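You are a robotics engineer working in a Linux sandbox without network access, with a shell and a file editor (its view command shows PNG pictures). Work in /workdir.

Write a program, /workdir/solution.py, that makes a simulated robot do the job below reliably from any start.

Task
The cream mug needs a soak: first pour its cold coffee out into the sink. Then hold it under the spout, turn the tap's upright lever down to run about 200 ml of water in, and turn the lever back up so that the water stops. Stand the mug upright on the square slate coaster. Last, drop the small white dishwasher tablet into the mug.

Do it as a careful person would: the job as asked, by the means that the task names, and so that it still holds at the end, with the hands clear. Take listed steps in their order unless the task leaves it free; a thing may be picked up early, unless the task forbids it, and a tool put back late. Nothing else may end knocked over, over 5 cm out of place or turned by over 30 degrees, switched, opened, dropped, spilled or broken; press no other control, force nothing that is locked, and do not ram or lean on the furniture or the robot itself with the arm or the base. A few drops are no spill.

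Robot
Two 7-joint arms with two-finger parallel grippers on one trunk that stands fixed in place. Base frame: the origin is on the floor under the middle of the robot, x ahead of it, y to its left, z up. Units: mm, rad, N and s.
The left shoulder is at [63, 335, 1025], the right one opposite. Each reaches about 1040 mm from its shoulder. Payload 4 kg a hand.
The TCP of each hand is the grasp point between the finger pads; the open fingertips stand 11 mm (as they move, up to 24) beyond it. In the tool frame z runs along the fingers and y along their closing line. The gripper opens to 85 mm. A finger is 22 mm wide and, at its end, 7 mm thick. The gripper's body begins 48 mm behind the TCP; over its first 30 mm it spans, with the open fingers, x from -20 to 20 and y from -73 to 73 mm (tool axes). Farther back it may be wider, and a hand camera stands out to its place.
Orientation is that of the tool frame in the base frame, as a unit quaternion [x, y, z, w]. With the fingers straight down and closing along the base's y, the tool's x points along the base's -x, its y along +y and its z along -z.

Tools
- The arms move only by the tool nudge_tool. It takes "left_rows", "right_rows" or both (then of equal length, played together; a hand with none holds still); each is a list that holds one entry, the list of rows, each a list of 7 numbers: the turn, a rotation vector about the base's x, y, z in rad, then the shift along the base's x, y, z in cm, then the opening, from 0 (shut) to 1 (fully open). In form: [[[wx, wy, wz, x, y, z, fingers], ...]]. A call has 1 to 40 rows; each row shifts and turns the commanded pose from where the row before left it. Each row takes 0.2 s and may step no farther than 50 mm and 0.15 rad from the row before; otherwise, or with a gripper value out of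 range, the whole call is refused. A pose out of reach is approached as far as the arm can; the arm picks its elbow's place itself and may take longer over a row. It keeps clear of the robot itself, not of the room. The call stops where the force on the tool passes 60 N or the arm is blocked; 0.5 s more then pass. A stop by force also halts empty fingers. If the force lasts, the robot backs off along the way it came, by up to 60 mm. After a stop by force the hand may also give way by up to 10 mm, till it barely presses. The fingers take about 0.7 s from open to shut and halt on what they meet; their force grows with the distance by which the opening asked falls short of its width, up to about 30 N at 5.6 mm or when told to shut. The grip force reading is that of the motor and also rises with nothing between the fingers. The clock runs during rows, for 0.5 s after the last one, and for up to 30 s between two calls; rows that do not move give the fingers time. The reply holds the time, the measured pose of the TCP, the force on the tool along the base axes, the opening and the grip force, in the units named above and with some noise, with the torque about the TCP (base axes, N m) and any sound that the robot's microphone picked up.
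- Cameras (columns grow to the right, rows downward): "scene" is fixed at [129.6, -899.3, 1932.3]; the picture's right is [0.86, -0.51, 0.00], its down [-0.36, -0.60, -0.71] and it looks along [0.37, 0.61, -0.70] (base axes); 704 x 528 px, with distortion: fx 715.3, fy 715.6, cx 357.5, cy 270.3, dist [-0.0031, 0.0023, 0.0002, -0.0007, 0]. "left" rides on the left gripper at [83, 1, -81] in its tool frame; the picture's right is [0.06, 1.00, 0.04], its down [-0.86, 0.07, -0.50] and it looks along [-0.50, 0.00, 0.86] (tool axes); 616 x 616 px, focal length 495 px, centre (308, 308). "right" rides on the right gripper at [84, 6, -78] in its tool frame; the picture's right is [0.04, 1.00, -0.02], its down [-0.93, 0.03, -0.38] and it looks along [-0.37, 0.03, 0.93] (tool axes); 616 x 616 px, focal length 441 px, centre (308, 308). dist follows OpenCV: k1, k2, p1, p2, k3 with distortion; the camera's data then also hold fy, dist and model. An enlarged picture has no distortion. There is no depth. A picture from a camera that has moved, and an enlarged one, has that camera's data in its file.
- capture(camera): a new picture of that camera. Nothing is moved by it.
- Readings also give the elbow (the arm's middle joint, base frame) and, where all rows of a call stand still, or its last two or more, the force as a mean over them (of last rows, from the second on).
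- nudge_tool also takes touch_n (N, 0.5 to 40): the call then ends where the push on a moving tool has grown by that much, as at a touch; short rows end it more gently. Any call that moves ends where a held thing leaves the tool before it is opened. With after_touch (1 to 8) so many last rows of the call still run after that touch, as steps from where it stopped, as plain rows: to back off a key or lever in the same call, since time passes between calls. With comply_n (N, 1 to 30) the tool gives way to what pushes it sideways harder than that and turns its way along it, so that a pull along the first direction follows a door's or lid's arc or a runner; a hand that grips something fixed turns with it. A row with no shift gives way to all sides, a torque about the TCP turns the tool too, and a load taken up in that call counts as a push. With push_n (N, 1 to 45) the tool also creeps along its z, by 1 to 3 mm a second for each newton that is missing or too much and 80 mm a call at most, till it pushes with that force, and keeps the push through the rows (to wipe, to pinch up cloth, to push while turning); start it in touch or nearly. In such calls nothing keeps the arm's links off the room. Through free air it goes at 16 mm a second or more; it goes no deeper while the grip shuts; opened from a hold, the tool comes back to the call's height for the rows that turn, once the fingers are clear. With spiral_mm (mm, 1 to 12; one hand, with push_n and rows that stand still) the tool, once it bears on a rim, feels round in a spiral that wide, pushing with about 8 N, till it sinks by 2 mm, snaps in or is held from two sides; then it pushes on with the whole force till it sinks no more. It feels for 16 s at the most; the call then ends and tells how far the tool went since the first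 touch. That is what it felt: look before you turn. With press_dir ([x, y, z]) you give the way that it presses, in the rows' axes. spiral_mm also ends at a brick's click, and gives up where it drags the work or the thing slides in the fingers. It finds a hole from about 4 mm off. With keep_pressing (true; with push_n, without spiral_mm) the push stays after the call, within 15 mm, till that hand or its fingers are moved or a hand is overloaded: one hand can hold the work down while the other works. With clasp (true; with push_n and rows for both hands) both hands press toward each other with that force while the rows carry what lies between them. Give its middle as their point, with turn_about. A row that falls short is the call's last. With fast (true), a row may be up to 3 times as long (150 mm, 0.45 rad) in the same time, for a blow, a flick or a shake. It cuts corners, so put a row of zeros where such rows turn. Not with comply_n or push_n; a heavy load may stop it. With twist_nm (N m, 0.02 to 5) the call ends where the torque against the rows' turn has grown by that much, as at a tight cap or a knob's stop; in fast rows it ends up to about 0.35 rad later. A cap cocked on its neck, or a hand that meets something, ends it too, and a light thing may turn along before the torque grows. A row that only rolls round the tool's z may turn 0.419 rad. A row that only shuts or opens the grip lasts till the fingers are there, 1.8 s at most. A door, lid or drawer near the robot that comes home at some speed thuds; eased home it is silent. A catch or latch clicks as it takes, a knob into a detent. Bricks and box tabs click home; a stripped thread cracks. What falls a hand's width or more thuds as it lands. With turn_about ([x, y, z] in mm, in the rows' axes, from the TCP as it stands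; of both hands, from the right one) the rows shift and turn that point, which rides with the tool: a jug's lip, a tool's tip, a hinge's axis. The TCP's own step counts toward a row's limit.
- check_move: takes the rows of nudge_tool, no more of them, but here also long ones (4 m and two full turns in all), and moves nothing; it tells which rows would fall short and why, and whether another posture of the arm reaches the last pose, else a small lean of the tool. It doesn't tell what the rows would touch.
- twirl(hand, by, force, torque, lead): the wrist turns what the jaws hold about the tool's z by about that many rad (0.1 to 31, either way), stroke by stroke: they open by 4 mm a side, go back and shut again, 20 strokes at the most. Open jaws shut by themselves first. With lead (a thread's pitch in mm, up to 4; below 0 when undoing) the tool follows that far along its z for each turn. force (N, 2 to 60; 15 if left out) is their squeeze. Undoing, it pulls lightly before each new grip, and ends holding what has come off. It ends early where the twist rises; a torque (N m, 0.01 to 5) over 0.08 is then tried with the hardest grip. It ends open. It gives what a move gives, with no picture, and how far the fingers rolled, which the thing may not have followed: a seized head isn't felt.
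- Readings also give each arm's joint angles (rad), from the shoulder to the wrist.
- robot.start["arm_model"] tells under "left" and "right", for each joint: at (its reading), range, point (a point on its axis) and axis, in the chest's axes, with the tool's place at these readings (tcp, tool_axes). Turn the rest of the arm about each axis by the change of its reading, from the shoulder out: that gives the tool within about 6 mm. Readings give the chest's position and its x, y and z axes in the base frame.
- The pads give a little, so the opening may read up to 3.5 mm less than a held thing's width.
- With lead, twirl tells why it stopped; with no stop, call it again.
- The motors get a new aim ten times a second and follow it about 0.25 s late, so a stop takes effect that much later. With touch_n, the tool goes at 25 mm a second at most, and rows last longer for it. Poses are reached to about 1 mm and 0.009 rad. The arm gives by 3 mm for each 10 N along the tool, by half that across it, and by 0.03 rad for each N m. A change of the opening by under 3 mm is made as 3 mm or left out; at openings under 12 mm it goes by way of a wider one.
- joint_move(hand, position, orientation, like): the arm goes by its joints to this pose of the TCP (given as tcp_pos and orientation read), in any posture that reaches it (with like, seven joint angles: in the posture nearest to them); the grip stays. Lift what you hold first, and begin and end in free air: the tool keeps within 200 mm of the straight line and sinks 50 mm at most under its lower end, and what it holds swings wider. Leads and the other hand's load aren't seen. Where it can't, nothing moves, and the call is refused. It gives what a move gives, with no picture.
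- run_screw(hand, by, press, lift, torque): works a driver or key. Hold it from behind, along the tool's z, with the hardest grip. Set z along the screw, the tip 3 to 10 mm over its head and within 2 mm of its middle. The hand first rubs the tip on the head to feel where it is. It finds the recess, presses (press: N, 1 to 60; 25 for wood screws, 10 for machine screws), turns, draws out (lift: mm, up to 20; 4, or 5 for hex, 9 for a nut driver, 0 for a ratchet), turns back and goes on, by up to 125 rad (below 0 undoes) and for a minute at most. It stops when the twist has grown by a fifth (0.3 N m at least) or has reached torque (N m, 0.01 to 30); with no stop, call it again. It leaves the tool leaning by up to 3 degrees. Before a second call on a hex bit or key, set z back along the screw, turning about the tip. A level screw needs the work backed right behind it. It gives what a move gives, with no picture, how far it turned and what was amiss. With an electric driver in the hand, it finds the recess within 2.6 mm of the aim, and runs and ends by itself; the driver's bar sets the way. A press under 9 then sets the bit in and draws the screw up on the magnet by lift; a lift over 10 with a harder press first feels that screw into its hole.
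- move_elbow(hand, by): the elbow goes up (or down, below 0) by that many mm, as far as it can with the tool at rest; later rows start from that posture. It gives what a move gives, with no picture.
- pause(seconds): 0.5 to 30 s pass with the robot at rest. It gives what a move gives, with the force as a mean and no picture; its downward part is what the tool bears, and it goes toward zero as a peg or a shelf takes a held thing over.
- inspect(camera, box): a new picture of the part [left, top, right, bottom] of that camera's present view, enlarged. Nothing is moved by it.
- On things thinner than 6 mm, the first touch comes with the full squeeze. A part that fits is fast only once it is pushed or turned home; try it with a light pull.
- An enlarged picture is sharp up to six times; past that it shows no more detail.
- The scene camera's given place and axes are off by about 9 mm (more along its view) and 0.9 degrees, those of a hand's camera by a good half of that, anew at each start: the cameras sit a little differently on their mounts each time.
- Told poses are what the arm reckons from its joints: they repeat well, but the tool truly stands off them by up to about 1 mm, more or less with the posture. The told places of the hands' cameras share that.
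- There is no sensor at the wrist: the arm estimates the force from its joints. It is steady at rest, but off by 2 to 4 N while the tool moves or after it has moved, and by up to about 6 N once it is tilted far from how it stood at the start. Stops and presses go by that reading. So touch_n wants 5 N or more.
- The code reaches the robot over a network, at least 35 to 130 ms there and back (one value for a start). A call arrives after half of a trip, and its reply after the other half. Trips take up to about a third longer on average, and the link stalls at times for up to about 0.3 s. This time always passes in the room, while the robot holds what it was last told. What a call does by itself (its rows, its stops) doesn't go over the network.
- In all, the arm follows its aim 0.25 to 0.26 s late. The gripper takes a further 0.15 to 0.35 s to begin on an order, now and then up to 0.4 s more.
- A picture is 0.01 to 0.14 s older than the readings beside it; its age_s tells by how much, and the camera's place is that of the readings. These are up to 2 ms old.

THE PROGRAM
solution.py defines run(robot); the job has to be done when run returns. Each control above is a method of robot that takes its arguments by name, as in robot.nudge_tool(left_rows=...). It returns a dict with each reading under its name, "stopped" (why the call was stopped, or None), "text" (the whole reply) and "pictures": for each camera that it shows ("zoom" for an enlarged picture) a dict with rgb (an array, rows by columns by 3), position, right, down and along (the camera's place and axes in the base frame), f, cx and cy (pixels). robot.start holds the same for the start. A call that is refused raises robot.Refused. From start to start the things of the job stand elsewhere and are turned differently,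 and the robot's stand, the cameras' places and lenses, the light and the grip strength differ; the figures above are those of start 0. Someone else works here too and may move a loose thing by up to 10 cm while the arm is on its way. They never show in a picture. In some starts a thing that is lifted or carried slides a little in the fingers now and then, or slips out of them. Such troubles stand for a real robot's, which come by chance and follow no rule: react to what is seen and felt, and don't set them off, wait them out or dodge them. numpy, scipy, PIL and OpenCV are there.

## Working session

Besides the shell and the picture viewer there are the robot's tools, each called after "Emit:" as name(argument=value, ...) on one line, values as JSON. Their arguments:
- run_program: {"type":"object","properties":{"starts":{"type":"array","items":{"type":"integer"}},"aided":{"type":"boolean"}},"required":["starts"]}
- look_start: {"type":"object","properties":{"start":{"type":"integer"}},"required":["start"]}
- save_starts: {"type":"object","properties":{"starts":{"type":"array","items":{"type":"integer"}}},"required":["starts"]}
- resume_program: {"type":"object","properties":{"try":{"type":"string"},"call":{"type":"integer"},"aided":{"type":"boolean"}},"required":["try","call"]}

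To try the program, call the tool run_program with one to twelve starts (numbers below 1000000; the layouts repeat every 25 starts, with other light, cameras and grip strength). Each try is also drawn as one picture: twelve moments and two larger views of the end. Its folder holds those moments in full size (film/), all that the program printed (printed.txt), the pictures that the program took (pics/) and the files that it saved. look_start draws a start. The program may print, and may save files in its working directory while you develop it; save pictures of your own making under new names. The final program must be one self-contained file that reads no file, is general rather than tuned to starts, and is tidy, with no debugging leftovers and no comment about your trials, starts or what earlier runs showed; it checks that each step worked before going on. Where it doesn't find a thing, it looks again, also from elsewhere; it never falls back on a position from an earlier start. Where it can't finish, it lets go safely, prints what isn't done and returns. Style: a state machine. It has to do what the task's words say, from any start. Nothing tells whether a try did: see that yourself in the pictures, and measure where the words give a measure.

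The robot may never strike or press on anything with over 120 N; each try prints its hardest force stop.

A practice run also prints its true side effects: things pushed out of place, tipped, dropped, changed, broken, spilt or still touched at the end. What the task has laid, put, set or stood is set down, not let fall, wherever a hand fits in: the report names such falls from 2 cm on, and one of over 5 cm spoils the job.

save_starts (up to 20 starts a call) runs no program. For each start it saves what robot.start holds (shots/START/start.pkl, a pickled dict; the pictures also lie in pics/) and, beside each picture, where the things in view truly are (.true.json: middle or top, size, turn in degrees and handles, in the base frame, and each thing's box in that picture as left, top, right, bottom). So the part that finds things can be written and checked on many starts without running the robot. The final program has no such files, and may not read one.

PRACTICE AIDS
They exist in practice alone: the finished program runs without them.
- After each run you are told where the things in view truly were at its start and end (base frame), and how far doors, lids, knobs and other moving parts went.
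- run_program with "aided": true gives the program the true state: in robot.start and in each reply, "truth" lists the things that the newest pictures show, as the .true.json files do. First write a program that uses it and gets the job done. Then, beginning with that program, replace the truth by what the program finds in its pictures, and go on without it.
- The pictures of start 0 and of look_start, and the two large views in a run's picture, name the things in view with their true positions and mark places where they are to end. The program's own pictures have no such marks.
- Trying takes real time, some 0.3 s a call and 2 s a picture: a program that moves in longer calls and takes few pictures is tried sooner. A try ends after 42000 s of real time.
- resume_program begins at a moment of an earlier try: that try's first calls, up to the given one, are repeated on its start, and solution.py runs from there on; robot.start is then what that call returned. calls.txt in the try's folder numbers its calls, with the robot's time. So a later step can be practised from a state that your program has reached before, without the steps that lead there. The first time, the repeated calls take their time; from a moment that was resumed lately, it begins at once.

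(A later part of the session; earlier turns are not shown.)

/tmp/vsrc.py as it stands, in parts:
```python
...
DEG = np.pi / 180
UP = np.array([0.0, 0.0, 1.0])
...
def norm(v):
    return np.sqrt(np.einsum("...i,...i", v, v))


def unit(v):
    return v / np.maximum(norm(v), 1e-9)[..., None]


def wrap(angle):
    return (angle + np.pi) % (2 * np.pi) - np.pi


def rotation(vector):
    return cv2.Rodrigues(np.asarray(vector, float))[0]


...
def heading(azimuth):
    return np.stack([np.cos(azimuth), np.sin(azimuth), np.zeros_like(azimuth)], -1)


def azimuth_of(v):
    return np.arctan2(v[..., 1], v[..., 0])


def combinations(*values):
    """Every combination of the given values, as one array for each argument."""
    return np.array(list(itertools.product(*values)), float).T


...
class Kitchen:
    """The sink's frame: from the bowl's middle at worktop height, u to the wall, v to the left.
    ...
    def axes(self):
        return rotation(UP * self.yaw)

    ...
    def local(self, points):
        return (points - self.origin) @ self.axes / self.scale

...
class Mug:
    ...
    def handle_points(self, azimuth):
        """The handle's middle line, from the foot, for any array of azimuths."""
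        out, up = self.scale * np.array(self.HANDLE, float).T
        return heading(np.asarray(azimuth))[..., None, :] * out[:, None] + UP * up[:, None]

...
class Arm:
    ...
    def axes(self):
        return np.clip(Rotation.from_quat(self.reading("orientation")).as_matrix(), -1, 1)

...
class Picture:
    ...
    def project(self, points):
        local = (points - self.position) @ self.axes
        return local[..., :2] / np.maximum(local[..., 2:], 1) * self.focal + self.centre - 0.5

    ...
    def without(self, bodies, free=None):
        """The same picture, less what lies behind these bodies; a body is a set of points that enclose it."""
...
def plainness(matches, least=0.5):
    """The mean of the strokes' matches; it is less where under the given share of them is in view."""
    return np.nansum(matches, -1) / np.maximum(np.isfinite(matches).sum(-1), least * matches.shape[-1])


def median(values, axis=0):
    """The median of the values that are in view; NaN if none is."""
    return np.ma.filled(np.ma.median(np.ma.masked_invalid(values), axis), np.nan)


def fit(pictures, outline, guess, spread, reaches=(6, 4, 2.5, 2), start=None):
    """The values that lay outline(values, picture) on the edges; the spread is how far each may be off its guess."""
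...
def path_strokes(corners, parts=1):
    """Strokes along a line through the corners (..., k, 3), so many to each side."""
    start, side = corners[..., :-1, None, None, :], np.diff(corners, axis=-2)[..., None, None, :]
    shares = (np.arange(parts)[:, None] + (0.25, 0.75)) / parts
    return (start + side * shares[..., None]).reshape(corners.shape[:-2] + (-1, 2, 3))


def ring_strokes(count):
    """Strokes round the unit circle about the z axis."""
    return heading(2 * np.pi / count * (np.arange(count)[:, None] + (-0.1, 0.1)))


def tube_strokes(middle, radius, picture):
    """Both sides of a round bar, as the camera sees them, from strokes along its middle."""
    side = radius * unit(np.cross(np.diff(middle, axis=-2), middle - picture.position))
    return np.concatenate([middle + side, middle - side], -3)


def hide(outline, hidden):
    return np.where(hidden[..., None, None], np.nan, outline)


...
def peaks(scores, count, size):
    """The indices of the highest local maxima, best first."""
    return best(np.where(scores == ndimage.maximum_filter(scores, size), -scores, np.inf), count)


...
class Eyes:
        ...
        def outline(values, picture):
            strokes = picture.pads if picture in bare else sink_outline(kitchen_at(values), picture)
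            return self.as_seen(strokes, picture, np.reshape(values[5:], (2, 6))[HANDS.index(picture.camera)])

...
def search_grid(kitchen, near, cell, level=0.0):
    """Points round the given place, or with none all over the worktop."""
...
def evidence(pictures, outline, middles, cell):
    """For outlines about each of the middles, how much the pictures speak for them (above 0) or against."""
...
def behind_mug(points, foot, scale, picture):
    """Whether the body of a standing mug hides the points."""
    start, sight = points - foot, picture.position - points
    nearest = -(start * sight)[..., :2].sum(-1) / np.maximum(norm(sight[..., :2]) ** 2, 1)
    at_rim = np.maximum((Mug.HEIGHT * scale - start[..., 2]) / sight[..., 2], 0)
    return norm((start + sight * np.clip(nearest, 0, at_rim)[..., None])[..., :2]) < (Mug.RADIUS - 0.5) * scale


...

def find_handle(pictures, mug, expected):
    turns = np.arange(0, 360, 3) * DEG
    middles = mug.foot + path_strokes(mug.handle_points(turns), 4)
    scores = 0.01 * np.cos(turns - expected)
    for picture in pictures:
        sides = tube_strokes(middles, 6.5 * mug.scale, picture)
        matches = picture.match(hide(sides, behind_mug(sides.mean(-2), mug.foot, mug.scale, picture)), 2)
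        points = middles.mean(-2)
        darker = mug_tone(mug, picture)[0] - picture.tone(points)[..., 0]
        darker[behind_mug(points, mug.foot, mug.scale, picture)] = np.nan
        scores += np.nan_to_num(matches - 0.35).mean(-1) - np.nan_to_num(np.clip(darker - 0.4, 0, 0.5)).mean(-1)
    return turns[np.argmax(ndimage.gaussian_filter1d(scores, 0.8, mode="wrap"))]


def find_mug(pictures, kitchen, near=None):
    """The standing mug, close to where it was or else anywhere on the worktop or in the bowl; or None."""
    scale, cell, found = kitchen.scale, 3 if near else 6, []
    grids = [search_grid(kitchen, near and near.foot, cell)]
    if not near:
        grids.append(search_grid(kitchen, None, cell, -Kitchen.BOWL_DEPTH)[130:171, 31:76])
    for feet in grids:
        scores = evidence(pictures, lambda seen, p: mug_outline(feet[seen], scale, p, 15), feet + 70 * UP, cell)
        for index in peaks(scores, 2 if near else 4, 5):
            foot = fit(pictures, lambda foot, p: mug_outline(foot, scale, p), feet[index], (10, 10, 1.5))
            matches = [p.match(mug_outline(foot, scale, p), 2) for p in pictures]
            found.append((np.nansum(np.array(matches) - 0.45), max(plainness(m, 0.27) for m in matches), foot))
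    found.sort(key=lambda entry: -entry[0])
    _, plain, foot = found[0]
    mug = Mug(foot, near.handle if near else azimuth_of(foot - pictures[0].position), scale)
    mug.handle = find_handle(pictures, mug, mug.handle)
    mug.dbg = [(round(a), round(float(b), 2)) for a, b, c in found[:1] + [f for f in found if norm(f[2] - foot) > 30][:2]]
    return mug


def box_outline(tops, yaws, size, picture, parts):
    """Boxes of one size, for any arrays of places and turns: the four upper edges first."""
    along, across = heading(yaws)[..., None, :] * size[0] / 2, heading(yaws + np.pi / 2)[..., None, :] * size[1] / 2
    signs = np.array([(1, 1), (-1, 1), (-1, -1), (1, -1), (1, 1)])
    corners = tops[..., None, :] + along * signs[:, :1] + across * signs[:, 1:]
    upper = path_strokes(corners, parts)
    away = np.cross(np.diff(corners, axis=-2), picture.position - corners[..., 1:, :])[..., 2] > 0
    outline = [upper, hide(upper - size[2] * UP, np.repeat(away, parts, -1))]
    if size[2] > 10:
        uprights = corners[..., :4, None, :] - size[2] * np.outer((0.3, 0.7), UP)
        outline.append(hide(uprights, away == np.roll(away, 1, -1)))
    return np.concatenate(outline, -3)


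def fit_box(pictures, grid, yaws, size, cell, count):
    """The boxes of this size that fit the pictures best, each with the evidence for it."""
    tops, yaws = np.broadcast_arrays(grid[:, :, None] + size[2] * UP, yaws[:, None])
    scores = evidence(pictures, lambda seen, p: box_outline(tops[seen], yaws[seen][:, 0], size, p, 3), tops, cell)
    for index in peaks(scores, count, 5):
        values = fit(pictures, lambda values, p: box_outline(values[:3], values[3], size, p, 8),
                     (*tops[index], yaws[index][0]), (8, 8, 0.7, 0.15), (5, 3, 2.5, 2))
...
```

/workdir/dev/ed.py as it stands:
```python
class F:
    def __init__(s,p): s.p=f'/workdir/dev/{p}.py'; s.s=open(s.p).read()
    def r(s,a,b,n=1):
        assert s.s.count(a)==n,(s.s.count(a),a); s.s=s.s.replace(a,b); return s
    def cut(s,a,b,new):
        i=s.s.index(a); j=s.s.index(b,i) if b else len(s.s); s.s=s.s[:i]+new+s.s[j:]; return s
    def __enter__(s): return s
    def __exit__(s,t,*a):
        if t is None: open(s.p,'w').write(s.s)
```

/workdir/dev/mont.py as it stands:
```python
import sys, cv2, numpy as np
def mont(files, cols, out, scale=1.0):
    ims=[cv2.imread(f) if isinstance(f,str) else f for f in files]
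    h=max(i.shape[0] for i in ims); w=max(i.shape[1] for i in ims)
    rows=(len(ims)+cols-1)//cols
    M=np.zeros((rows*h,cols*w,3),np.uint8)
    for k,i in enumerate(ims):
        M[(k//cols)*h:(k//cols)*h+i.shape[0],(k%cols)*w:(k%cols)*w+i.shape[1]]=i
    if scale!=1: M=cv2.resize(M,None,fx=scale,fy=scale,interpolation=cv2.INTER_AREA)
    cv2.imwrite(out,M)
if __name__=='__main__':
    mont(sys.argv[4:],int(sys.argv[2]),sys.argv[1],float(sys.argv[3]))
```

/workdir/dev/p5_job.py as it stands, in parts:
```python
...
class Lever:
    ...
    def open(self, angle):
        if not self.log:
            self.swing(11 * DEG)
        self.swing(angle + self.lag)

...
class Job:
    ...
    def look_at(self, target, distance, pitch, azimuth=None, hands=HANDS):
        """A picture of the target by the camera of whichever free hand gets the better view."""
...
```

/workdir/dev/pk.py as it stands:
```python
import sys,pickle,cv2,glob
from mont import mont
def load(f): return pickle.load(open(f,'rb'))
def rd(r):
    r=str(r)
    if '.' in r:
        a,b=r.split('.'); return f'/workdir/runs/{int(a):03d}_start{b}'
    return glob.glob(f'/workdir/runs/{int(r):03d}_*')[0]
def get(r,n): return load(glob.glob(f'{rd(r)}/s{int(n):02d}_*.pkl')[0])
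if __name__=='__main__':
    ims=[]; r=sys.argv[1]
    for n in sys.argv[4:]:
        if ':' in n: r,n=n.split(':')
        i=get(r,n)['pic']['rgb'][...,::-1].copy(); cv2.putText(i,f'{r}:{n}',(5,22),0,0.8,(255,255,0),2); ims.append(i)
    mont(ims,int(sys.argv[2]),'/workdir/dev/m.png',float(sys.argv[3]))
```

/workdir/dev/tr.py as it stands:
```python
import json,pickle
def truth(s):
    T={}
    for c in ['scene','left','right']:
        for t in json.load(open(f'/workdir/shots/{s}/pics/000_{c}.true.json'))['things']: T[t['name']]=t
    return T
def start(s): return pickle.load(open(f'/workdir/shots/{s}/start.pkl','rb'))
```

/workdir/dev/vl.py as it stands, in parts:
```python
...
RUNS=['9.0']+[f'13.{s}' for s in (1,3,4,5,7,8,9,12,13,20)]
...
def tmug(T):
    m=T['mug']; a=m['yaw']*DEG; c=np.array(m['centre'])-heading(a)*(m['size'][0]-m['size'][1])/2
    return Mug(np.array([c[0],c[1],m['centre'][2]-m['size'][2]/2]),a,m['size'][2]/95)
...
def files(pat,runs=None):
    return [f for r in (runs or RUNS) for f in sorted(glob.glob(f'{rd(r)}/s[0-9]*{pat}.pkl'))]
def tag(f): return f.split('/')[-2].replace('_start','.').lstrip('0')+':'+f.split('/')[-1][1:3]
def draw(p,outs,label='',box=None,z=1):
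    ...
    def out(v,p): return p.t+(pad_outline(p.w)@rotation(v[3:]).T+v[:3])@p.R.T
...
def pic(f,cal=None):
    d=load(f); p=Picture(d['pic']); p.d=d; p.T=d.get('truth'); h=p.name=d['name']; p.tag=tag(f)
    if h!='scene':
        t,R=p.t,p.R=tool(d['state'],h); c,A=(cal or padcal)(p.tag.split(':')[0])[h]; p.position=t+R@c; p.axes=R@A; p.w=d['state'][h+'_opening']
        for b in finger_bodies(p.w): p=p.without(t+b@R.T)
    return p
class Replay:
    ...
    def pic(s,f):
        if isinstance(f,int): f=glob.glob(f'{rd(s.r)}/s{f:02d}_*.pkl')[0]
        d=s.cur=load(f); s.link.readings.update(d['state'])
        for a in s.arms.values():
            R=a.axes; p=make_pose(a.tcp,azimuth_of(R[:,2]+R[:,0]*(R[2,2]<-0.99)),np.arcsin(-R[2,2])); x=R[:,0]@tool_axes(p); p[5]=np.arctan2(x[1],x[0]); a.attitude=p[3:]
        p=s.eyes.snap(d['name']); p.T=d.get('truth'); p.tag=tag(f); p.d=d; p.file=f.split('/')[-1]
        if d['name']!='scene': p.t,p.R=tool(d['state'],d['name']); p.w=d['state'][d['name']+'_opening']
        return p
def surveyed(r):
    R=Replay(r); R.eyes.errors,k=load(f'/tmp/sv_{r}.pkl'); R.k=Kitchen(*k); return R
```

View /workdir/dev/m.png

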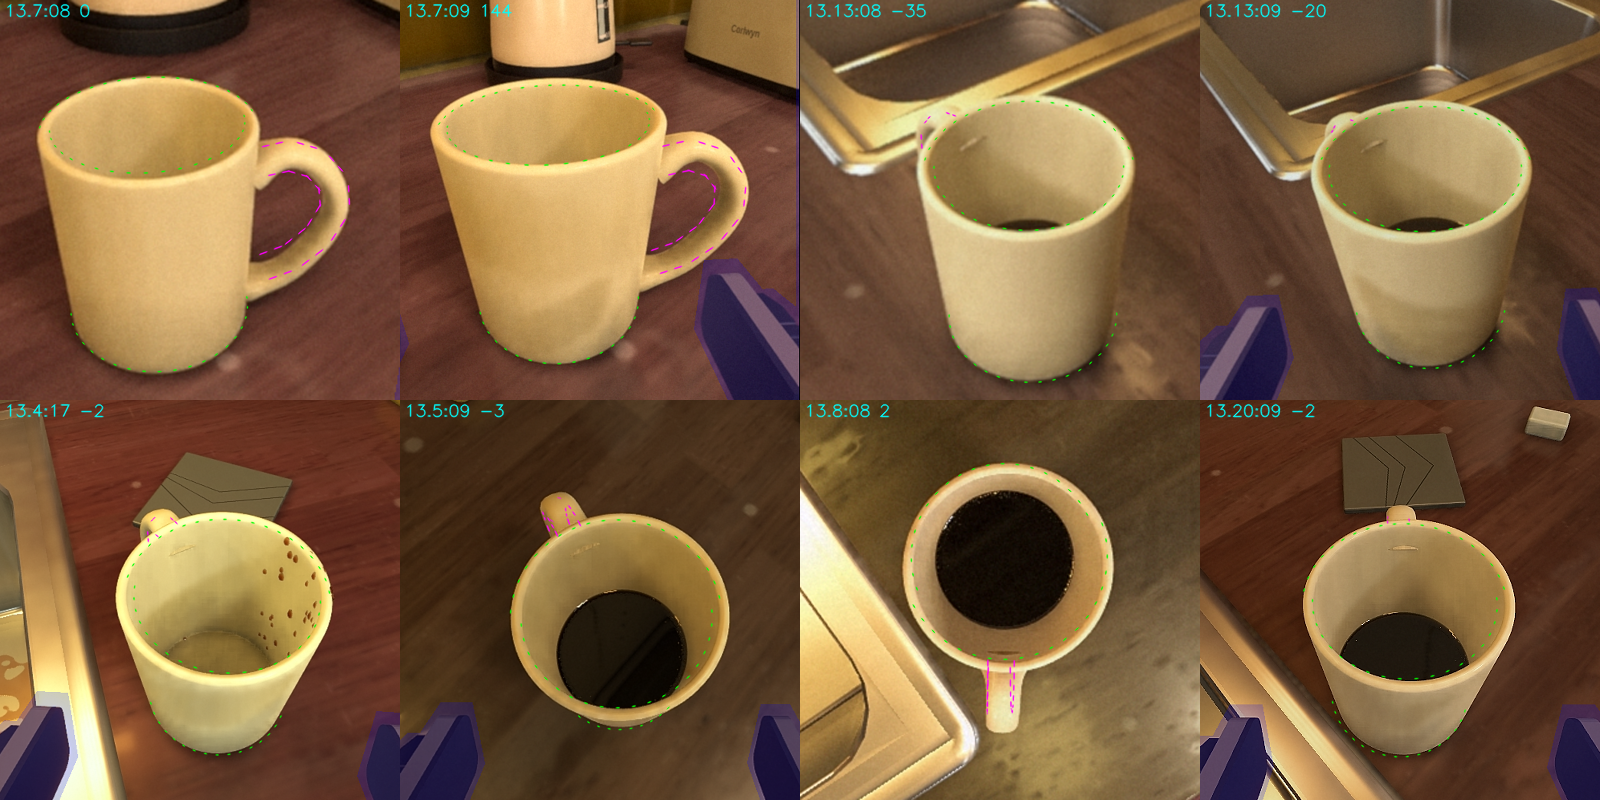

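```bash
cd /workdir/dev; python3 - <<'E'
from ed import F
with F('p3_vision') as f:
    f.r('''    side = radius * unit(np.cross(np.diff(middle, axis=-2), middle - picture.position))
    return np.concatenate([middle + side, middle - side], -3)
''','''    along = unit(np.diff(middle, axis=-2))
    side = np.cross(along, picture.position - middle)
    nearness = np.minimum(radius / np.maximum(norm(side), 1e-6), 1)[..., None]
    middle = middle + radius * nearness * np.cross(unit(side), along)
    side = radius * np.sqrt(1 - nearness ** 2) * unit(side)
    return np.concatenate([middle + side, middle - side], -3)
''')
    f.cut('def mug_outline(','def mug_bodies','''def lip_outline(rims, axes, scale, picture, count):
    """The plain edges of a mug's lip: its outer side where the body doesn't lie behind it, else its inner side."""
    ring, bead = ring_strokes(count) @ axes.T, scale * (Mug.RADIUS - Mug.BORE) / 2
    lip = rims[..., None, None, :] + (scale * Mug.RADIUS - bead) * ring - bead * axes[:, 2]
    facing = (ring * unit(picture.position - lip)).sum(-1).mean(-1)
    return hide(tube_strokes(lip, bead, picture), np.concatenate([facing > 0, facing < -0.1], -1))


def mug_outline(feet, scale, picture, count=40):
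    """The bodies of mugs that stand on any array of places."""
    lip = lip_outline(feet + Mug.HEIGHT * scale * UP, np.eye(3), scale, picture, count)
    feet = feet[..., None, None, :]
    axis = feet + scale * path_strokes(np.outer((6, Mug.HEIGHT - 6), UP), count // 5)
    wall = np.concatenate([tube_strokes(axis, Mug.RADIUS * scale, picture),
                           feet + 4.5 * UP + Mug.RADIUS * scale * ring_strokes(count)], -3)
    return np.concatenate([lip, hide(wall, behind_mug(wall, feet, scale, picture)[..., 0])], -3)


''')
    f.r('''        sides = tube_strokes(middles, 6.5 * mug.scale, picture)
        matches = picture.match(hide(sides, behind_mug(sides.mean(-2), mug.foot, mug.scale, picture)), 2)
''','''        sides = tube_strokes(middles, 6 * mug.scale, picture)
        sides = hide(sides, behind_mug(sides.mean(-2), mug.foot, mug.scale, picture))
        matches = picture.match(sides, picture.slack(2, mug.rim))
''')
    f.r('''            slack = 0.7 * cell * picture.focal[0] / np.median(norm(middles[seen] - picture.position))
            matches = picture.match(outline(seen, picture), int(np.clip(round(slack), 1, 5)))
''','''            matches = picture.match(outline(seen, picture), picture.slack(0.7 * cell, middles[seen]))
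''')
    f.r('''    def match(self, outlines, slack):''','''    def slack(self, length, points):
        """The number of pixels, from 1 to 5, that this length spans at these points."""
        return int(np.clip(round(length * self.focal[0] / np.median(norm(points - self.position))), 1, 5))

    def match(self, outlines, slack):''')
with F('p1_base') as f:
    f.r("RADIUS, BORE, HEIGHT, FLOOR, LIP = 39.0, 35.0, 95.0, 6.0, 1.5","RADIUS, BORE, HEIGHT, FLOOR = 39.0, 35.0, 95.0, 6.0")
    f.r("((46, 78), (60, 78), (71, 66), (72, 50), (64, 33), (48, 24))","((44, 76), (56, 78), (67, 71), (72, 56), (67, 40), (56, 28), (45, 22))")
E
cat > t7.py <<'E'
from vl import *
from multiprocessing import Pool
cv2.setNumThreads(1)
def one(r):
    R=surveyed(r); k=R.k; rng=np.random.default_rng(0); out=[]
    for f in files('',[r]):
        if not f.endswith(('pick_mug.pkl','t_set_down.pkl','check_mug-look_at.pkl','into_mug-look_at.pkl','drop_tablet.pkl')): continue
        p=R.pic(f); M=tmug(p.T)
        if p.T['mug']['tilt']>1: continue
        m=find_mug([p],k,Mug(M.foot+rng.normal(0,1,3)*[5,5,1.5],M.handle+rng.normal()*.08,k.scale))
        if m is None: print(p.tag,p.file,'none'); continue
        e=m.foot-M.foot; a=wrap(m.handle-M.handle)/DEG; out.append([*e,a,m.dbg[0][1],e@p.axes[:,0]])
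        if norm(e)>4.5 or abs(a)>7 or m.dbg[0][1]<0.7: print(p.tag,p.file,e,round(a),m.dbg)
    return out
with Pool(2) as P: o=np.concatenate(P.map(one,RUNS))
print(len(o),np.percentile(o,[5,50,95],axis=0).round(2).tolist())
E
OMP_NUM_THREADS=1 python3 t7.py
```

```text
13.4:15 s15_right_set_down.pkl [ 1.7 -0.5  1.3] -2 [(18, 0.69)]
13.4:37 s37_right_pick_mug.pkl [ 2.1  1.2 -2.4] 2 [(5, 0.53)]
13.4:48 s48_right_drop_tablet.pkl [ 0.6 -2.1  0.7] 0 [(6, 0.6)]
13.5:16 s16_left_set_down.pkl [-0.4  1.1 -2.1] 130 [(23, 0.78), (-9, 0.2)]
13.5:25 s25_left_pick_mug.pkl [-0.4  1.  -0.5] 130 [(29, 0.85)]
13.7:09 s09_right_pick_mug.pkl [-1.  -0.4  2.1] 0 [(16, 0.67), (-18, 0.22)]
13.7:15 s15_right_set_down.pkl [ 1.7  0.4 -1.3] -2 [(11, 0.6), (-18, 0.17)]
13.7:33 s33_left_pick_mug.pkl [-1.1 -0.4 -1. ] 2 [(5, 0.52)]
13.7:41 s41_left_drop_tablet.pkl [ 0.4 -2.2  1.5] 1 [(7, 0.51)]
13.7:42 s42_scene_drop_tablet.pkl [1.1 2.8 2.2] -2 [(15, 0.66)]
13.12:09 s09_right_pick_mug.pkl [-0.5 -0.   4. ] 1 [(16, 0.67), (-12, 0.15)]
13.12:15 s15_right_set_down.pkl [ 1.  -0.7 -2.6] 0 [(11, 0.6), (-11, 0.1)]
13.12:25 s25_right_pick_mug.pkl [ 1.3 -2.4 -0.9] 3 [(9, 0.58)]
13.12:30 s30_right_check_mug-look_at.pkl [ 1.2 -1.3  0.2] -1 [(18, 0.69), (-23, 0.14)]
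13.13:09 s09_right_pick_mug.pkl [0.3 1.2 1.5] 1 [(14, 0.64)]
13.13:17 s17_right_set_down.pkl [ 2.4  1.7 -3.2] -78 [(19, 0.71), (-21, 0.15)]
13.13:18 s18_left_pick_mug.pkl [ 2.3  2.7 -3.6] -3 [(33, 0.87), (-7, 0.36)]
9.0:09 s09_left_pick_mug.pkl [ 1.2 -1.4  0.7] 1 [(15, 0.66), (-24, 0.11)]
9.0:42 s42_left_pick_mug.pkl [ 0.5 -1.5  0.3] 2 [(15, 0.65), (-21, 0.17)]
9.0:52 s52_right_drop_tablet.pkl [-0.4  0.  -0.2] -1 [(9, 0.6), (-17, 0.07)]
9.0:53 s53_scene_drop_tablet.pkl [ 4.5  0.3 -1.5] -1 [(22, 0.78), (-4, 0.36)]
13.1:32 s32_left_set_down.pkl [ 1.   0.5 -3.2] 0 [(14, 0.63)]
13.1:33 s33_right_pick_mug.pkl [ 3.4  1.7 -2.8] 3 [(28, 0.81), (-18, 0.21)]
13.1:34 s34_right_pick_mug.pkl [ 2.4  1.  -1.7] -36 [(21, 0.73), (-19, 0.19)]
13.1:46 s46_right_drop_tablet.pkl [ 1.1 -0.8 -0.3] 0 [(8, 0.51)]
13.1:47 s47_scene_drop_tablet.pkl [ 4.5 -0.7  0.4] 3 [(18, 0.82)]
13.8:13 s13_right_set_down.pkl [-4.3 -4.  -1.5] 4 [(2, 0.48)]
13.8:15 s15_left_pick_mug.pkl [ 0.5 -1.9  0.2] 1 [(15, 0.65)]
13.8:35 s35_left_set_down.pkl [ 2.2 -0.4 -0.6] -1 [(14, 0.64)]
13.8:37 s37_right_pick_mug.pkl [ 1.8 -2.9 -1.2] 2 [(8, 0.59), (-11, 0.16)]
13.8:40 s40_right_pick_mug.pkl [-0.5 -1.   3.1] 1 [(16, 0.67), (-11, 0.05)]
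13.8:48 s48_right_drop_tablet.pkl [-0.5 -1.9  1. ] 1 [(9, 0.6), (-14, 0.07)]
13.9:15 s15_left_set_down.pkl [ 2.6 -0.6 -0.1] 111 [(16, 0.68)]
13.9:39 s39_left_pick_mug.pkl [ 3.3 -2.8 -0.9] 99 [(23, 0.76)]
13.9:40 s40_left_pick_mug.pkl [ 3.9 -1.6 -0.6] -135 [(11, 0.73)]
13.9:48 s48_right_drop_tablet.pkl [ 1.2 -0.1  0.4] 1 [(6, 0.38)]
13.9:49 s49_scene_drop_tablet.pkl [4.2 1.9 1.2] -2 [(14, 0.68), (-9, 0.11)]
13.20:31 s31_right_pick_mug.pkl [0.2 1.3 1.2] -11 [(17, 0.73), (-6, 0.3)]
13.20:49 s49_right_drop_tablet.pkl [-2.9 -2.3 -0.1] 2 [(7, 0.58)]
13.20:50 s50_scene_drop_tablet.pkl [ 4.3  1.8 -1.8] 2 [(18, 0.73)]
117 [[-1.2, -2.37, -2.49, -4.0, 0.57, -1.38], [0.95, -0.28, 0.39, 0.0, 0.74, 0.15], [3.46, 1.8, 3.47, 3.2, 0.85, 3.23]]
```

```bash
cd /workdir/dev; python3 - <<'E'
from ed import F
with F('p3_vision') as f:
    f.r("feet[index], (10, 10, 1.5))","feet[index], (10, 10, 2.5))")
E
cat > t2.py <<'E'
from vl import *
ims=[]
for r,n in (('13.4',37),('13.7',33),('13.8',13),('13.12',25),('13.9',48),('13.5',25),('13.9',39),('13.13',17)):
    R=surveyed(r); p=R.pic(n); k=R.k; M=tmug(p.T); m=find_mug([p],k,M); d=norm(m.rim-p.position)
    s=tube_strokes(m.foot+path_strokes(m.handle_points(M.handle),2),6*k.scale,p); o=mug_outline(m.foot,k.scale,p); g=p.match(o,2)>0.5
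    ims.append(draw(p,[o[g],hide(s,behind_mug(s.mean(-2),m.foot,k.scale,p)),o[:0],o[~g]],p.tag+f' {wrap(m.handle-M.handle)/DEG:.0f}',(p.project(m.foot+60*UP+20*heading(M.handle)),75*p.focal[0]/d),400))
mont(ims,4,'m.png')
E
python3 t2.py
```

```text
(no output)
```

View /workdir/dev/m.png

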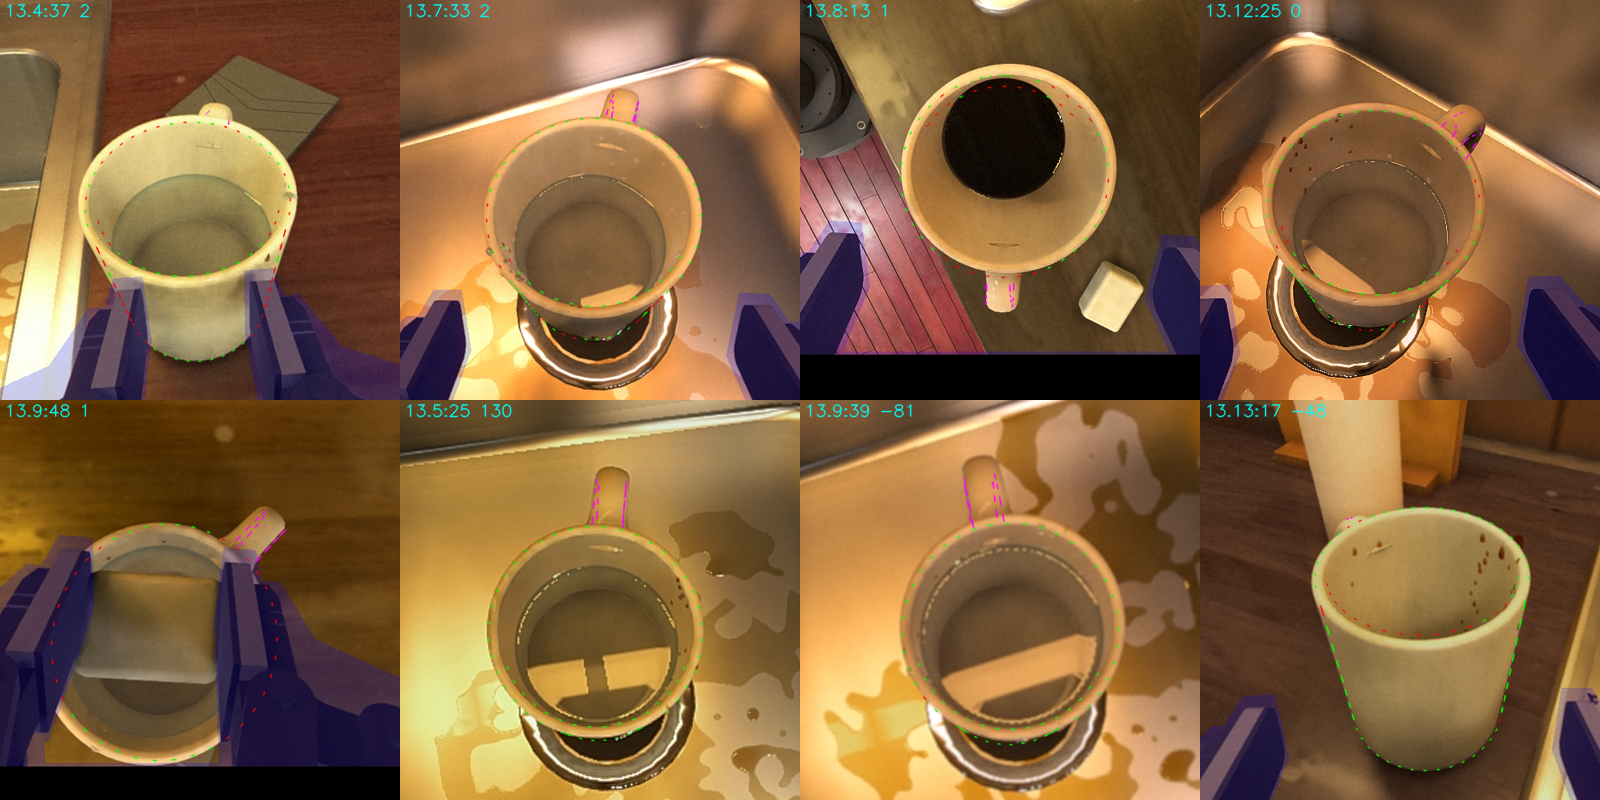

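```bash
cd /workdir/dev; python3 - <<'E'
from ed import F
with F('p3_vision') as f:
    f.r('def find_handle(pictures, mug, expected):','def find_handle(pictures, mug, trust):')
    f.r('    scores = 0.01 * np.cos(turns - expected)\n','    scores = 0.005 * np.cos(turns - mug.handle) + trust * np.exp(-(wrap(turns - mug.handle) / (14 * DEG)) ** 2)\n')
    f.cut('def find_mug(','def box_outline','''def find_mug(pictures, kitchen, near=None):
    """The standing mug, close to where it was or else anywhere on the worktop or in the bowl; or None."""
    scale, cell, found = kitchen.scale, 3 if near else 6, []
    feet = search_grid(kitchen, near and near.foot, cell)
    if not near:
        feet[np.all(np.abs(kitchen.local(feet)[..., :2]) < Kitchen.BOWL_HALF, -1), 2] -= Kitchen.BOWL_DEPTH * scale
    scores = evidence(pictures, lambda seen, p: mug_outline(feet[seen], scale, p, 15), feet + 70 * UP, cell)
    for index in peaks(scores, 2 if near else 6, 5):
        tries = feet[index] + combinations(*[np.linspace(-4, 4, 7)] * 2, np.linspace(-6, 6, 9)).T
        fits = evidence(pictures, lambda seen, p: mug_outline(tries[seen], scale, p), tries + 70 * UP, 1.3)
        foot = fit(pictures, lambda foot, p: mug_outline(foot, scale, p), feet[index], (10, 10, 3), (4, 3, 2),
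                   tries[np.argmax(fits - 0.0005 * (tries - feet[index])[:, 2] ** 2)])
        matches = np.array([p.match(mug_outline(foot, scale, p), max(p.slack(1, foot), 2)) for p in pictures])
        found.append((np.nansum(matches - 0.45), plainness(matches, 0.27).max(), foot))
    found.sort(key=lambda entry: -entry[0])
    _, plain, foot = found[0]
    mug = Mug(foot, near.handle if near else azimuth_of(foot - pictures[0].position), scale)
    mug.handle = find_handle(pictures, mug, 0.2 if near and norm(foot - near.foot) < 15 else 0.0)
    mug.dbg = [(round(a), round(float(b), 2)) for a, b, c in found[:1] + [f for f in found if norm(f[2] - foot) > 30][:2]]
    return mug


def mug_axes(axis, across):
    side = unit(np.cross(across, axis))
    return np.column_stack([side, np.cross(axis, side), axis])


def find_held_rim(picture, mug, rim, axis, across):
    """The rim and axis of the held mug, which can slide between the pads and tilt about their line; or None."""
    picture, axes = picture.without([], picture.whole), mug_axes(axis, across)

    def outline(shifts, tilt):
        return lip_outline(rim + shifts @ axes.T, rotation(tilt * across) @ axes, mug.scale, picture, 48)

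    shifts, tilts = combinations(np.arange(-24, 25, 1.5), (0,), np.arange(-48, 10, 1.5)).T, np.arange(-24, 25, 3) * DEG
    scores = np.array([plainness(picture.match(outline(shifts, tilt)[:, ::2], 5), 0.4) for tilt in tilts])
    i, j = np.unravel_index(np.argmax(scores - 0.002 * norm(shifts) - 0.2 * np.abs(tilts)[:, None]), scores.shape)
    values = fit([picture], lambda v, _: outline(v[:3], v[3]), (*shifts[j], tilts[i]), (3, 1, 3, 0.05), (7, 5, 3, 3))
    picture.dbg = plainness(picture.match(outline(values[:3], values[3]), 3), 0.4)
    return rim + axes @ values[:3], rotation(values[3] * across) @ axis, picture.dbg


''')
E
OMP_NUM_THREADS=1 python3 t7.py
cat > t8.py <<'E'
from vl import *
from multiprocessing import Pool
cv2.setNumThreads(1)
def one(r):
    R=surveyed(r); k=R.k; out={}; s=r
    for f in files('',[r]):
        if not f.endswith(('watch_hold.pkl','_x.pkl')): continue
        p=R.pic(f); M=tmug(p.T); M.scale=k.scale
        if not 70<p.w<83: continue
        if 'pick_mug' in f: rim,ax=(M.rim-p.t)@p.R,UP@p.R
        t=time.time(); a,b,q=find_held_rim(p,M,p.t+p.R@rim,p.R@ax,p.R[:,1]); rim,ax=(a-p.t)@p.R,b@p.R; tl=np.arccos(b[2])
        out[f]=(a,b); s+=f' |{p.tag[-2:]} {q:.2f} {a[2]+39*np.sin(tl)-p.T["mug"]["foot_top_z"][1]:.0f} {tl/DEG:.0f}/{p.T["mug"]["tilt"]}'
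    pickle.dump(out,open(f'/tmp/held_{r}.pkl','wb')); return s[:300]+f' {time.time()-t:.1f}s'
with Pool(2) as P: print('\n'.join(P.map(one,RUNS)))
print(get('13.4',31)['truth']['mug'])
E
OMP_NUM_THREADS=1 python3 t8.py
```

```text
9.0:09 s09_left_pick_mug.pkl [-0.8  1.   3.3] 1 [(15, 0.65), (-23, 0.13)]
9.0:40 s40_left_check_mug-look_at.pkl [-0.9  0.6  5. ] -1 [(22, 0.73)]
9.0:42 s42_left_pick_mug.pkl [ 1.4 -1.2 -0.3] 2 [(14, 0.63), (-20, 0.17)]
9.0:49 s49_left_check_mug-look_at.pkl [-0.7  0.1  4.7] -1 [(22, 0.74)]
9.0:52 s52_right_drop_tablet.pkl [ 1.3 -0.9  2.5] -1 [(13, 0.65), (-12, 0.12)]
9.0:53 s53_scene_drop_tablet.pkl [ 4.6  0.4 -1.7] -1 [(22, 0.78), (-3, 0.38)]
13.1:09 s09_left_pick_mug.pkl [ 0.7 -1.6  1.1] 1 [(17, 0.68), (-15, 0.23)]
13.1:32 s32_left_set_down.pkl [-1.7 -0.7  3.6] 0 [(16, 0.66)]
13.1:39 s39_right_check_mug-look_at.pkl [-2.9 -1.3  5.4] 0 [(28, 0.82)]
13.1:42 s42_right_check_mug-look_at.pkl [-2.6 -1.5  5.4] 0 [(28, 0.81)]
13.1:46 s46_right_drop_tablet.pkl [-0.4 -0.7  4.4] 0 [(9, 0.54)]
13.1:47 s47_scene_drop_tablet.pkl [ 4.5 -0.8  0.4] 3 [(18, 0.82)]
13.1:48 s48_right_check_mug-look_at.pkl [-3.  -1.4  4.9] 3 [(28, 0.82)]
13.5:08 s08_left_pick_mug.pkl [-0.9  1.5  5.1] 0 [(32, 0.86)]
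13.5:36 s36_left_check_mug-look_at.pkl [-0.5  1.5  4.4] 0 [(30, 0.86), (-9, 0.28)]
13.7:09 s09_right_pick_mug.pkl [-1.  -0.4  2.1] 0 [(16, 0.67), (-14, 0.27)]
13.7:15 s15_right_set_down.pkl [ 0.9 -0.2  0.2] -2 [(13, 0.62), (-14, 0.23)]
13.7:17 s17_left_pick_mug.pkl [-0.3 -0.1  5.5] -2 [(16, 0.84)]
13.7:21 s21_left_set_down.pkl [-0.5  1.   4.8] -1 [(14, 0.79)]
13.7:33 s33_left_pick_mug.pkl [-1.1  0.6  4.5] 2 [(14, 0.64)]
13.7:38 s38_left_check_mug-look_at.pkl [-0.3  1.1  4.5] -2 [(24, 0.77)]
13.7:41 s41_left_drop_tablet.pkl [ 1.  -0.   6.7] -2 [(11, 0.61)]
13.7:42 s42_scene_drop_tablet.pkl [1.2 2.7 2.3] 1 [(15, 0.66)]
13.12:08 s08_right_pick_mug.pkl [-0.4  1.   4.9] 1 [(28, 0.82)]
13.12:09 s09_right_pick_mug.pkl [-0.6 -0.1  4. ] 1 [(15, 0.66), (-9, 0.14)]
13.12:15 s15_right_set_down.pkl [ 1.2 -0.6 -3. ] 0 [(11, 0.6), (-8, 0.11)]
13.12:19 s19_right_fill_standing-look_into_mug-look_at.pkl [ 2.5  0.9 -4.7] 3 [(27, 0.79), (-2, 0.42)]
13.12:24 s24_right_pick_mug.pkl [-0.5  0.3  4.6] 0 [(24, 0.76)]
13.12:25 s25_right_pick_mug.pkl [ 1.1 -0.6 -2.9] 0 [(15, 0.65)]
13.12:35 s35_right_check_mug-look_at.pkl [-1.   1.3  5.7] -1 [(19, 0.71), (-22, 0.15)]
13.13:09 s09_right_pick_mug.pkl [-1.3 -0.5  2.7] 1 [(18, 0.68), (-21, 0.18)]
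13.13:17 s17_right_set_down.pkl [ 2.5  1.9 -3.4] -3 [(19, 0.7), (-15, 0.24)]
13.4:37 s37_right_pick_mug.pkl [-1.3  0.1  4.4] -1 [(16, 0.73)]
13.4:40 s40_right_pick_mug.pkl [-2.  -0.9  2.5] 4 [(18, 0.69)]
13.4:48 s48_right_drop_tablet.pkl [ 1.7 -1.   3.5] 0 [(8, 0.65)]
13.8:08 s08_right_pick_mug.pkl [ 0.2 -0.2  4.8] -1 [(17, 0.88), (-20, 0.07)]
13.8:09 s09_right_pick_mug.pkl [-1.3  1.2 -0.2] 2 [(2, 0.48)]
13.8:13 s13_right_set_down.pkl [ 0.1 -4.  -3.6] -2 [(14, 0.66)]
13.8:15 s15_left_pick_mug.pkl [ 0.5 -1.9  0.1] 1 [(15, 0.65)]
13.8:35 s35_left_set_down.pkl [ 2.2 -0.4 -0.6] 2 [(15, 0.65), (-19, 0.19)]
13.8:40 s40_right_pick_mug.pkl [ 1.9 -1.1  1. ] 1 [(14, 0.63), (-11, 0.04)]
13.8:48 s48_right_drop_tablet.pkl [ 1.4 -0.9  3.9] -2 [(11, 0.62), (-12, 0.11)]
13.8:49 s49_scene_drop_tablet.pkl [ 3.8 -0.1 -2.5] 1 [(17, 0.7), (-7, 0.31)]
13.9:08 s08_left_pick_mug.pkl [ 0.4 -2.6  3.9] 0 [(28, 0.82), (-12, 0.29)]
13.9:09 s09_left_pick_mug.pkl [-0.2 -2.1  5.1] 0 [(22, 0.77), (-10, 0.19)]
13.9:39 s39_left_pick_mug.pkl [ 2.3 -2.3 -3.2] 0 [(24, 0.78)]
13.9:48 s48_right_drop_tablet.pkl [-0.6  0.9  1.1] -2 [(6, 0.37)]
13.9:49 s49_scene_drop_tablet.pkl [4.2 1.9 1.3] 1 [(14, 0.68), (-8, 0.15)]
13.9:50 s50_right_check_mug-look_at.pkl [-0.8 -1.1  4.7] 1 [(26, 0.8)]
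13.20:46 s46_right_check_mug-look_at.pkl [-1.1  0.4  4.7] 2 [(28, 0.82), (-28, 0.08)]
13.20:50 s50_scene_drop_tablet.pkl [ 4.2  1.6 -1.6] 2 [(18, 0.73)]
117 [[-2.04, -2.06, -3.05, -2.0, 0.62, -1.21], [0.27, -0.26, 1.97, 0.0, 0.76, 0.23], [2.81, 1.61, 5.06, 3.0, 0.85, 3.11]]
9.0 |10 0.85 5 1/0 |11 0.84 4 2/1 |12 0.81 0 2/3 |13 0.83 0 2/3 |16 0.81 0 2/3 |17 0.80 -0 1/3 |18 0.81 -0 2/3 |19 0.80 0 1/3 |21 0.82 1 2/3 |22 0.79 0 3/3 |23 0.80 0 4/3 |26 0.80 -1 2/3 |27 0.80 -0 2/3 |29 0.81 -0 2/3 |30 0.81 -2 8/8 |31 0.83 -2 7/8 |34 0.85 -3 7/8 |35 0.84 -3 7/8 |37 0.84 -3 7/8 | 1.1s
13.1 |10 0.70 1 0/0 |11 0.72 2 0/1 |12 0.74 8 9/3 |13 0.73 8 9/3 |16 0.62 9 11/3 |17 0.62 8 10/3 |18 0.65 7 10/3 |19 0.65 5 10/3 |20 0.65 7 10/3 |21 0.65 7 11/3 |22 0.65 6 9/3 |23 0.66 7 10/3 |25 0.67 9 11/3 |26 0.64 10 12/3 |28 0.68 8 9/2 |29 0.68 7 9/0 |31 0.64 12 12/0 |35 0.88 3 1/0 |36 0.87 3 1/ 1.1s
13.3 |10 0.92 4 1/0 |11 0.92 4 2/1 |12 0.92 4 1/0 |13 0.92 4 1/0 |16 0.85 0 1/1 |17 0.89 4 3/1 |18 0.90 4 3/1 |19 0.89 4 3/1 |20 0.88 4 2/1 |21 0.90 4 3/1 |22 0.89 4 3/1 |24 0.93 4 2/1 |27 0.92 4 3/2 |28 0.90 3 3/2 |29 0.90 3 3/2 |30 0.89 3 3/2 |31 0.89 3 3/2 |32 0.89 4 3/2 |33 0.89 4 3/2 |35 0.91 4 1.2s
13.4 |10 0.68 1 3/0 |11 0.68 1 4/1 |12 0.70 1 8/2 |13 0.71 1 8/2 |14 0.67 0 6/1 |18 0.77 7 6/0 |19 0.77 5 5/1 |22 0.79 5 3/0 |23 0.72 5 3/0 |24 0.72 6 4/0 |25 0.75 6 4/0 |26 0.67 5 2/0 |27 0.73 5 3/0 |28 0.74 4 1/0 |29 0.78 6 4/0 |31 0.78 5 4/0 |32 0.77 5 4/0 |34 0.76 3 1/1 |41 0.81 3 1/0 |42 0.83 3 1.2s
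13.5 |10 0.72 -0 0/0 |11 0.83 3 1/0 |12 0.86 -24 34/35 |13 0.85 4 1/0 |14 0.85 4 1/0 |15 0.89 4 1/0 |27 0.86 4 1/0 |28 0.83 2 0/1 |30 0.83 4 1/0 1.1s
13.7 |10 0.76 2 0/0 |11 0.78 2 1/1 |12 0.76 2 1/0 |13 0.82 2 1/0 |14 0.77 2 1/0 |18 0.77 7 4/0 |19 0.77 6 4/1 |20 0.75 7 4/0 |34 0.73 3 0/0 |35 0.76 5 1/1 |37 0.84 5 2/1 1.0s
13.8 |10 0.42 16 14/0 |11 0.54 19 16/0 |12 0.44 17 16/0 |16 0.76 4 2/0 |17 0.76 4 2/0 |18 0.76 4 2/0 |19 0.77 5 5/0 |22 0.76 5 3/0 |23 0.74 5 3/0 |24 0.72 4 2/0 |25 0.72 4 3/0 |26 0.73 4 3/0 |27 0.73 4 3/0 |28 0.74 6 3/0 |29 0.75 4 2/0 |31 0.78 5 3/0 |32 0.76 4 2/0 |34 0.77 4 2/1 |41 0.68 5 3/0 |42  1.1s
13.9 |10 0.64 1 0/0 |11 0.79 1 6/9 |12 0.78 0 6/8 |13 0.83 1 6/8 |14 0.82 3 7/8 |41 0.61 8 4/0 |42 0.62 8 6/1 |44 0.67 8 6/0 1.1s
13.12 |10 0.75 4 1/0 |11 0.73 4 1/0 |12 0.74 5 2/0 |13 0.75 5 2/0 |14 0.68 4 2/0 |26 0.63 4 1/0 |27 0.70 6 3/0 |29 0.74 5 3/0 1.1s
13.13 |10 0.75 2 0/0 |11 0.79 2 0/1 |12 0.83 2 0/0 |13 0.83 2 0/0 |14 0.82 3 1/0 |15 0.82 3 1/0 |16 0.84 2 0/0 |20 0.88 3 1/0 |21 0.79 5 2/0 1.2s
13.20 |10 0.80 4 1/0 |11 0.79 3 1/0 |12 0.78 4 1/1 |13 0.78 3 1/1 |16 0.79 4 1/0 |17 0.73 4 1/0 |18 0.74 4 1/0 |19 0.75 3 1/0 |20 0.77 3 1/0 |21 0.74 4 1/0 |22 0.73 3 1/0 |23 0.79 3 1/0 |25 0.79 3 1/0 |26 0.79 3 1/0 |28 0.78 4 1/1 |35 0.80 6 5/0 |36 0.77 6 7/0 |38 0.77 5 6/0 |42 0.89 4 0/0 |43 0.89  1.1s
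{'name': 'mug', 'centre': [823.0, 100.0, 882.0], 'size': [113.0, 76.0, 93.0], 'yaw': 21.0, 'tilt': 0, 'foot_top_z': [835.0, 929.0], 'handles': [[872.0, 118.0, 889.0]]}
```

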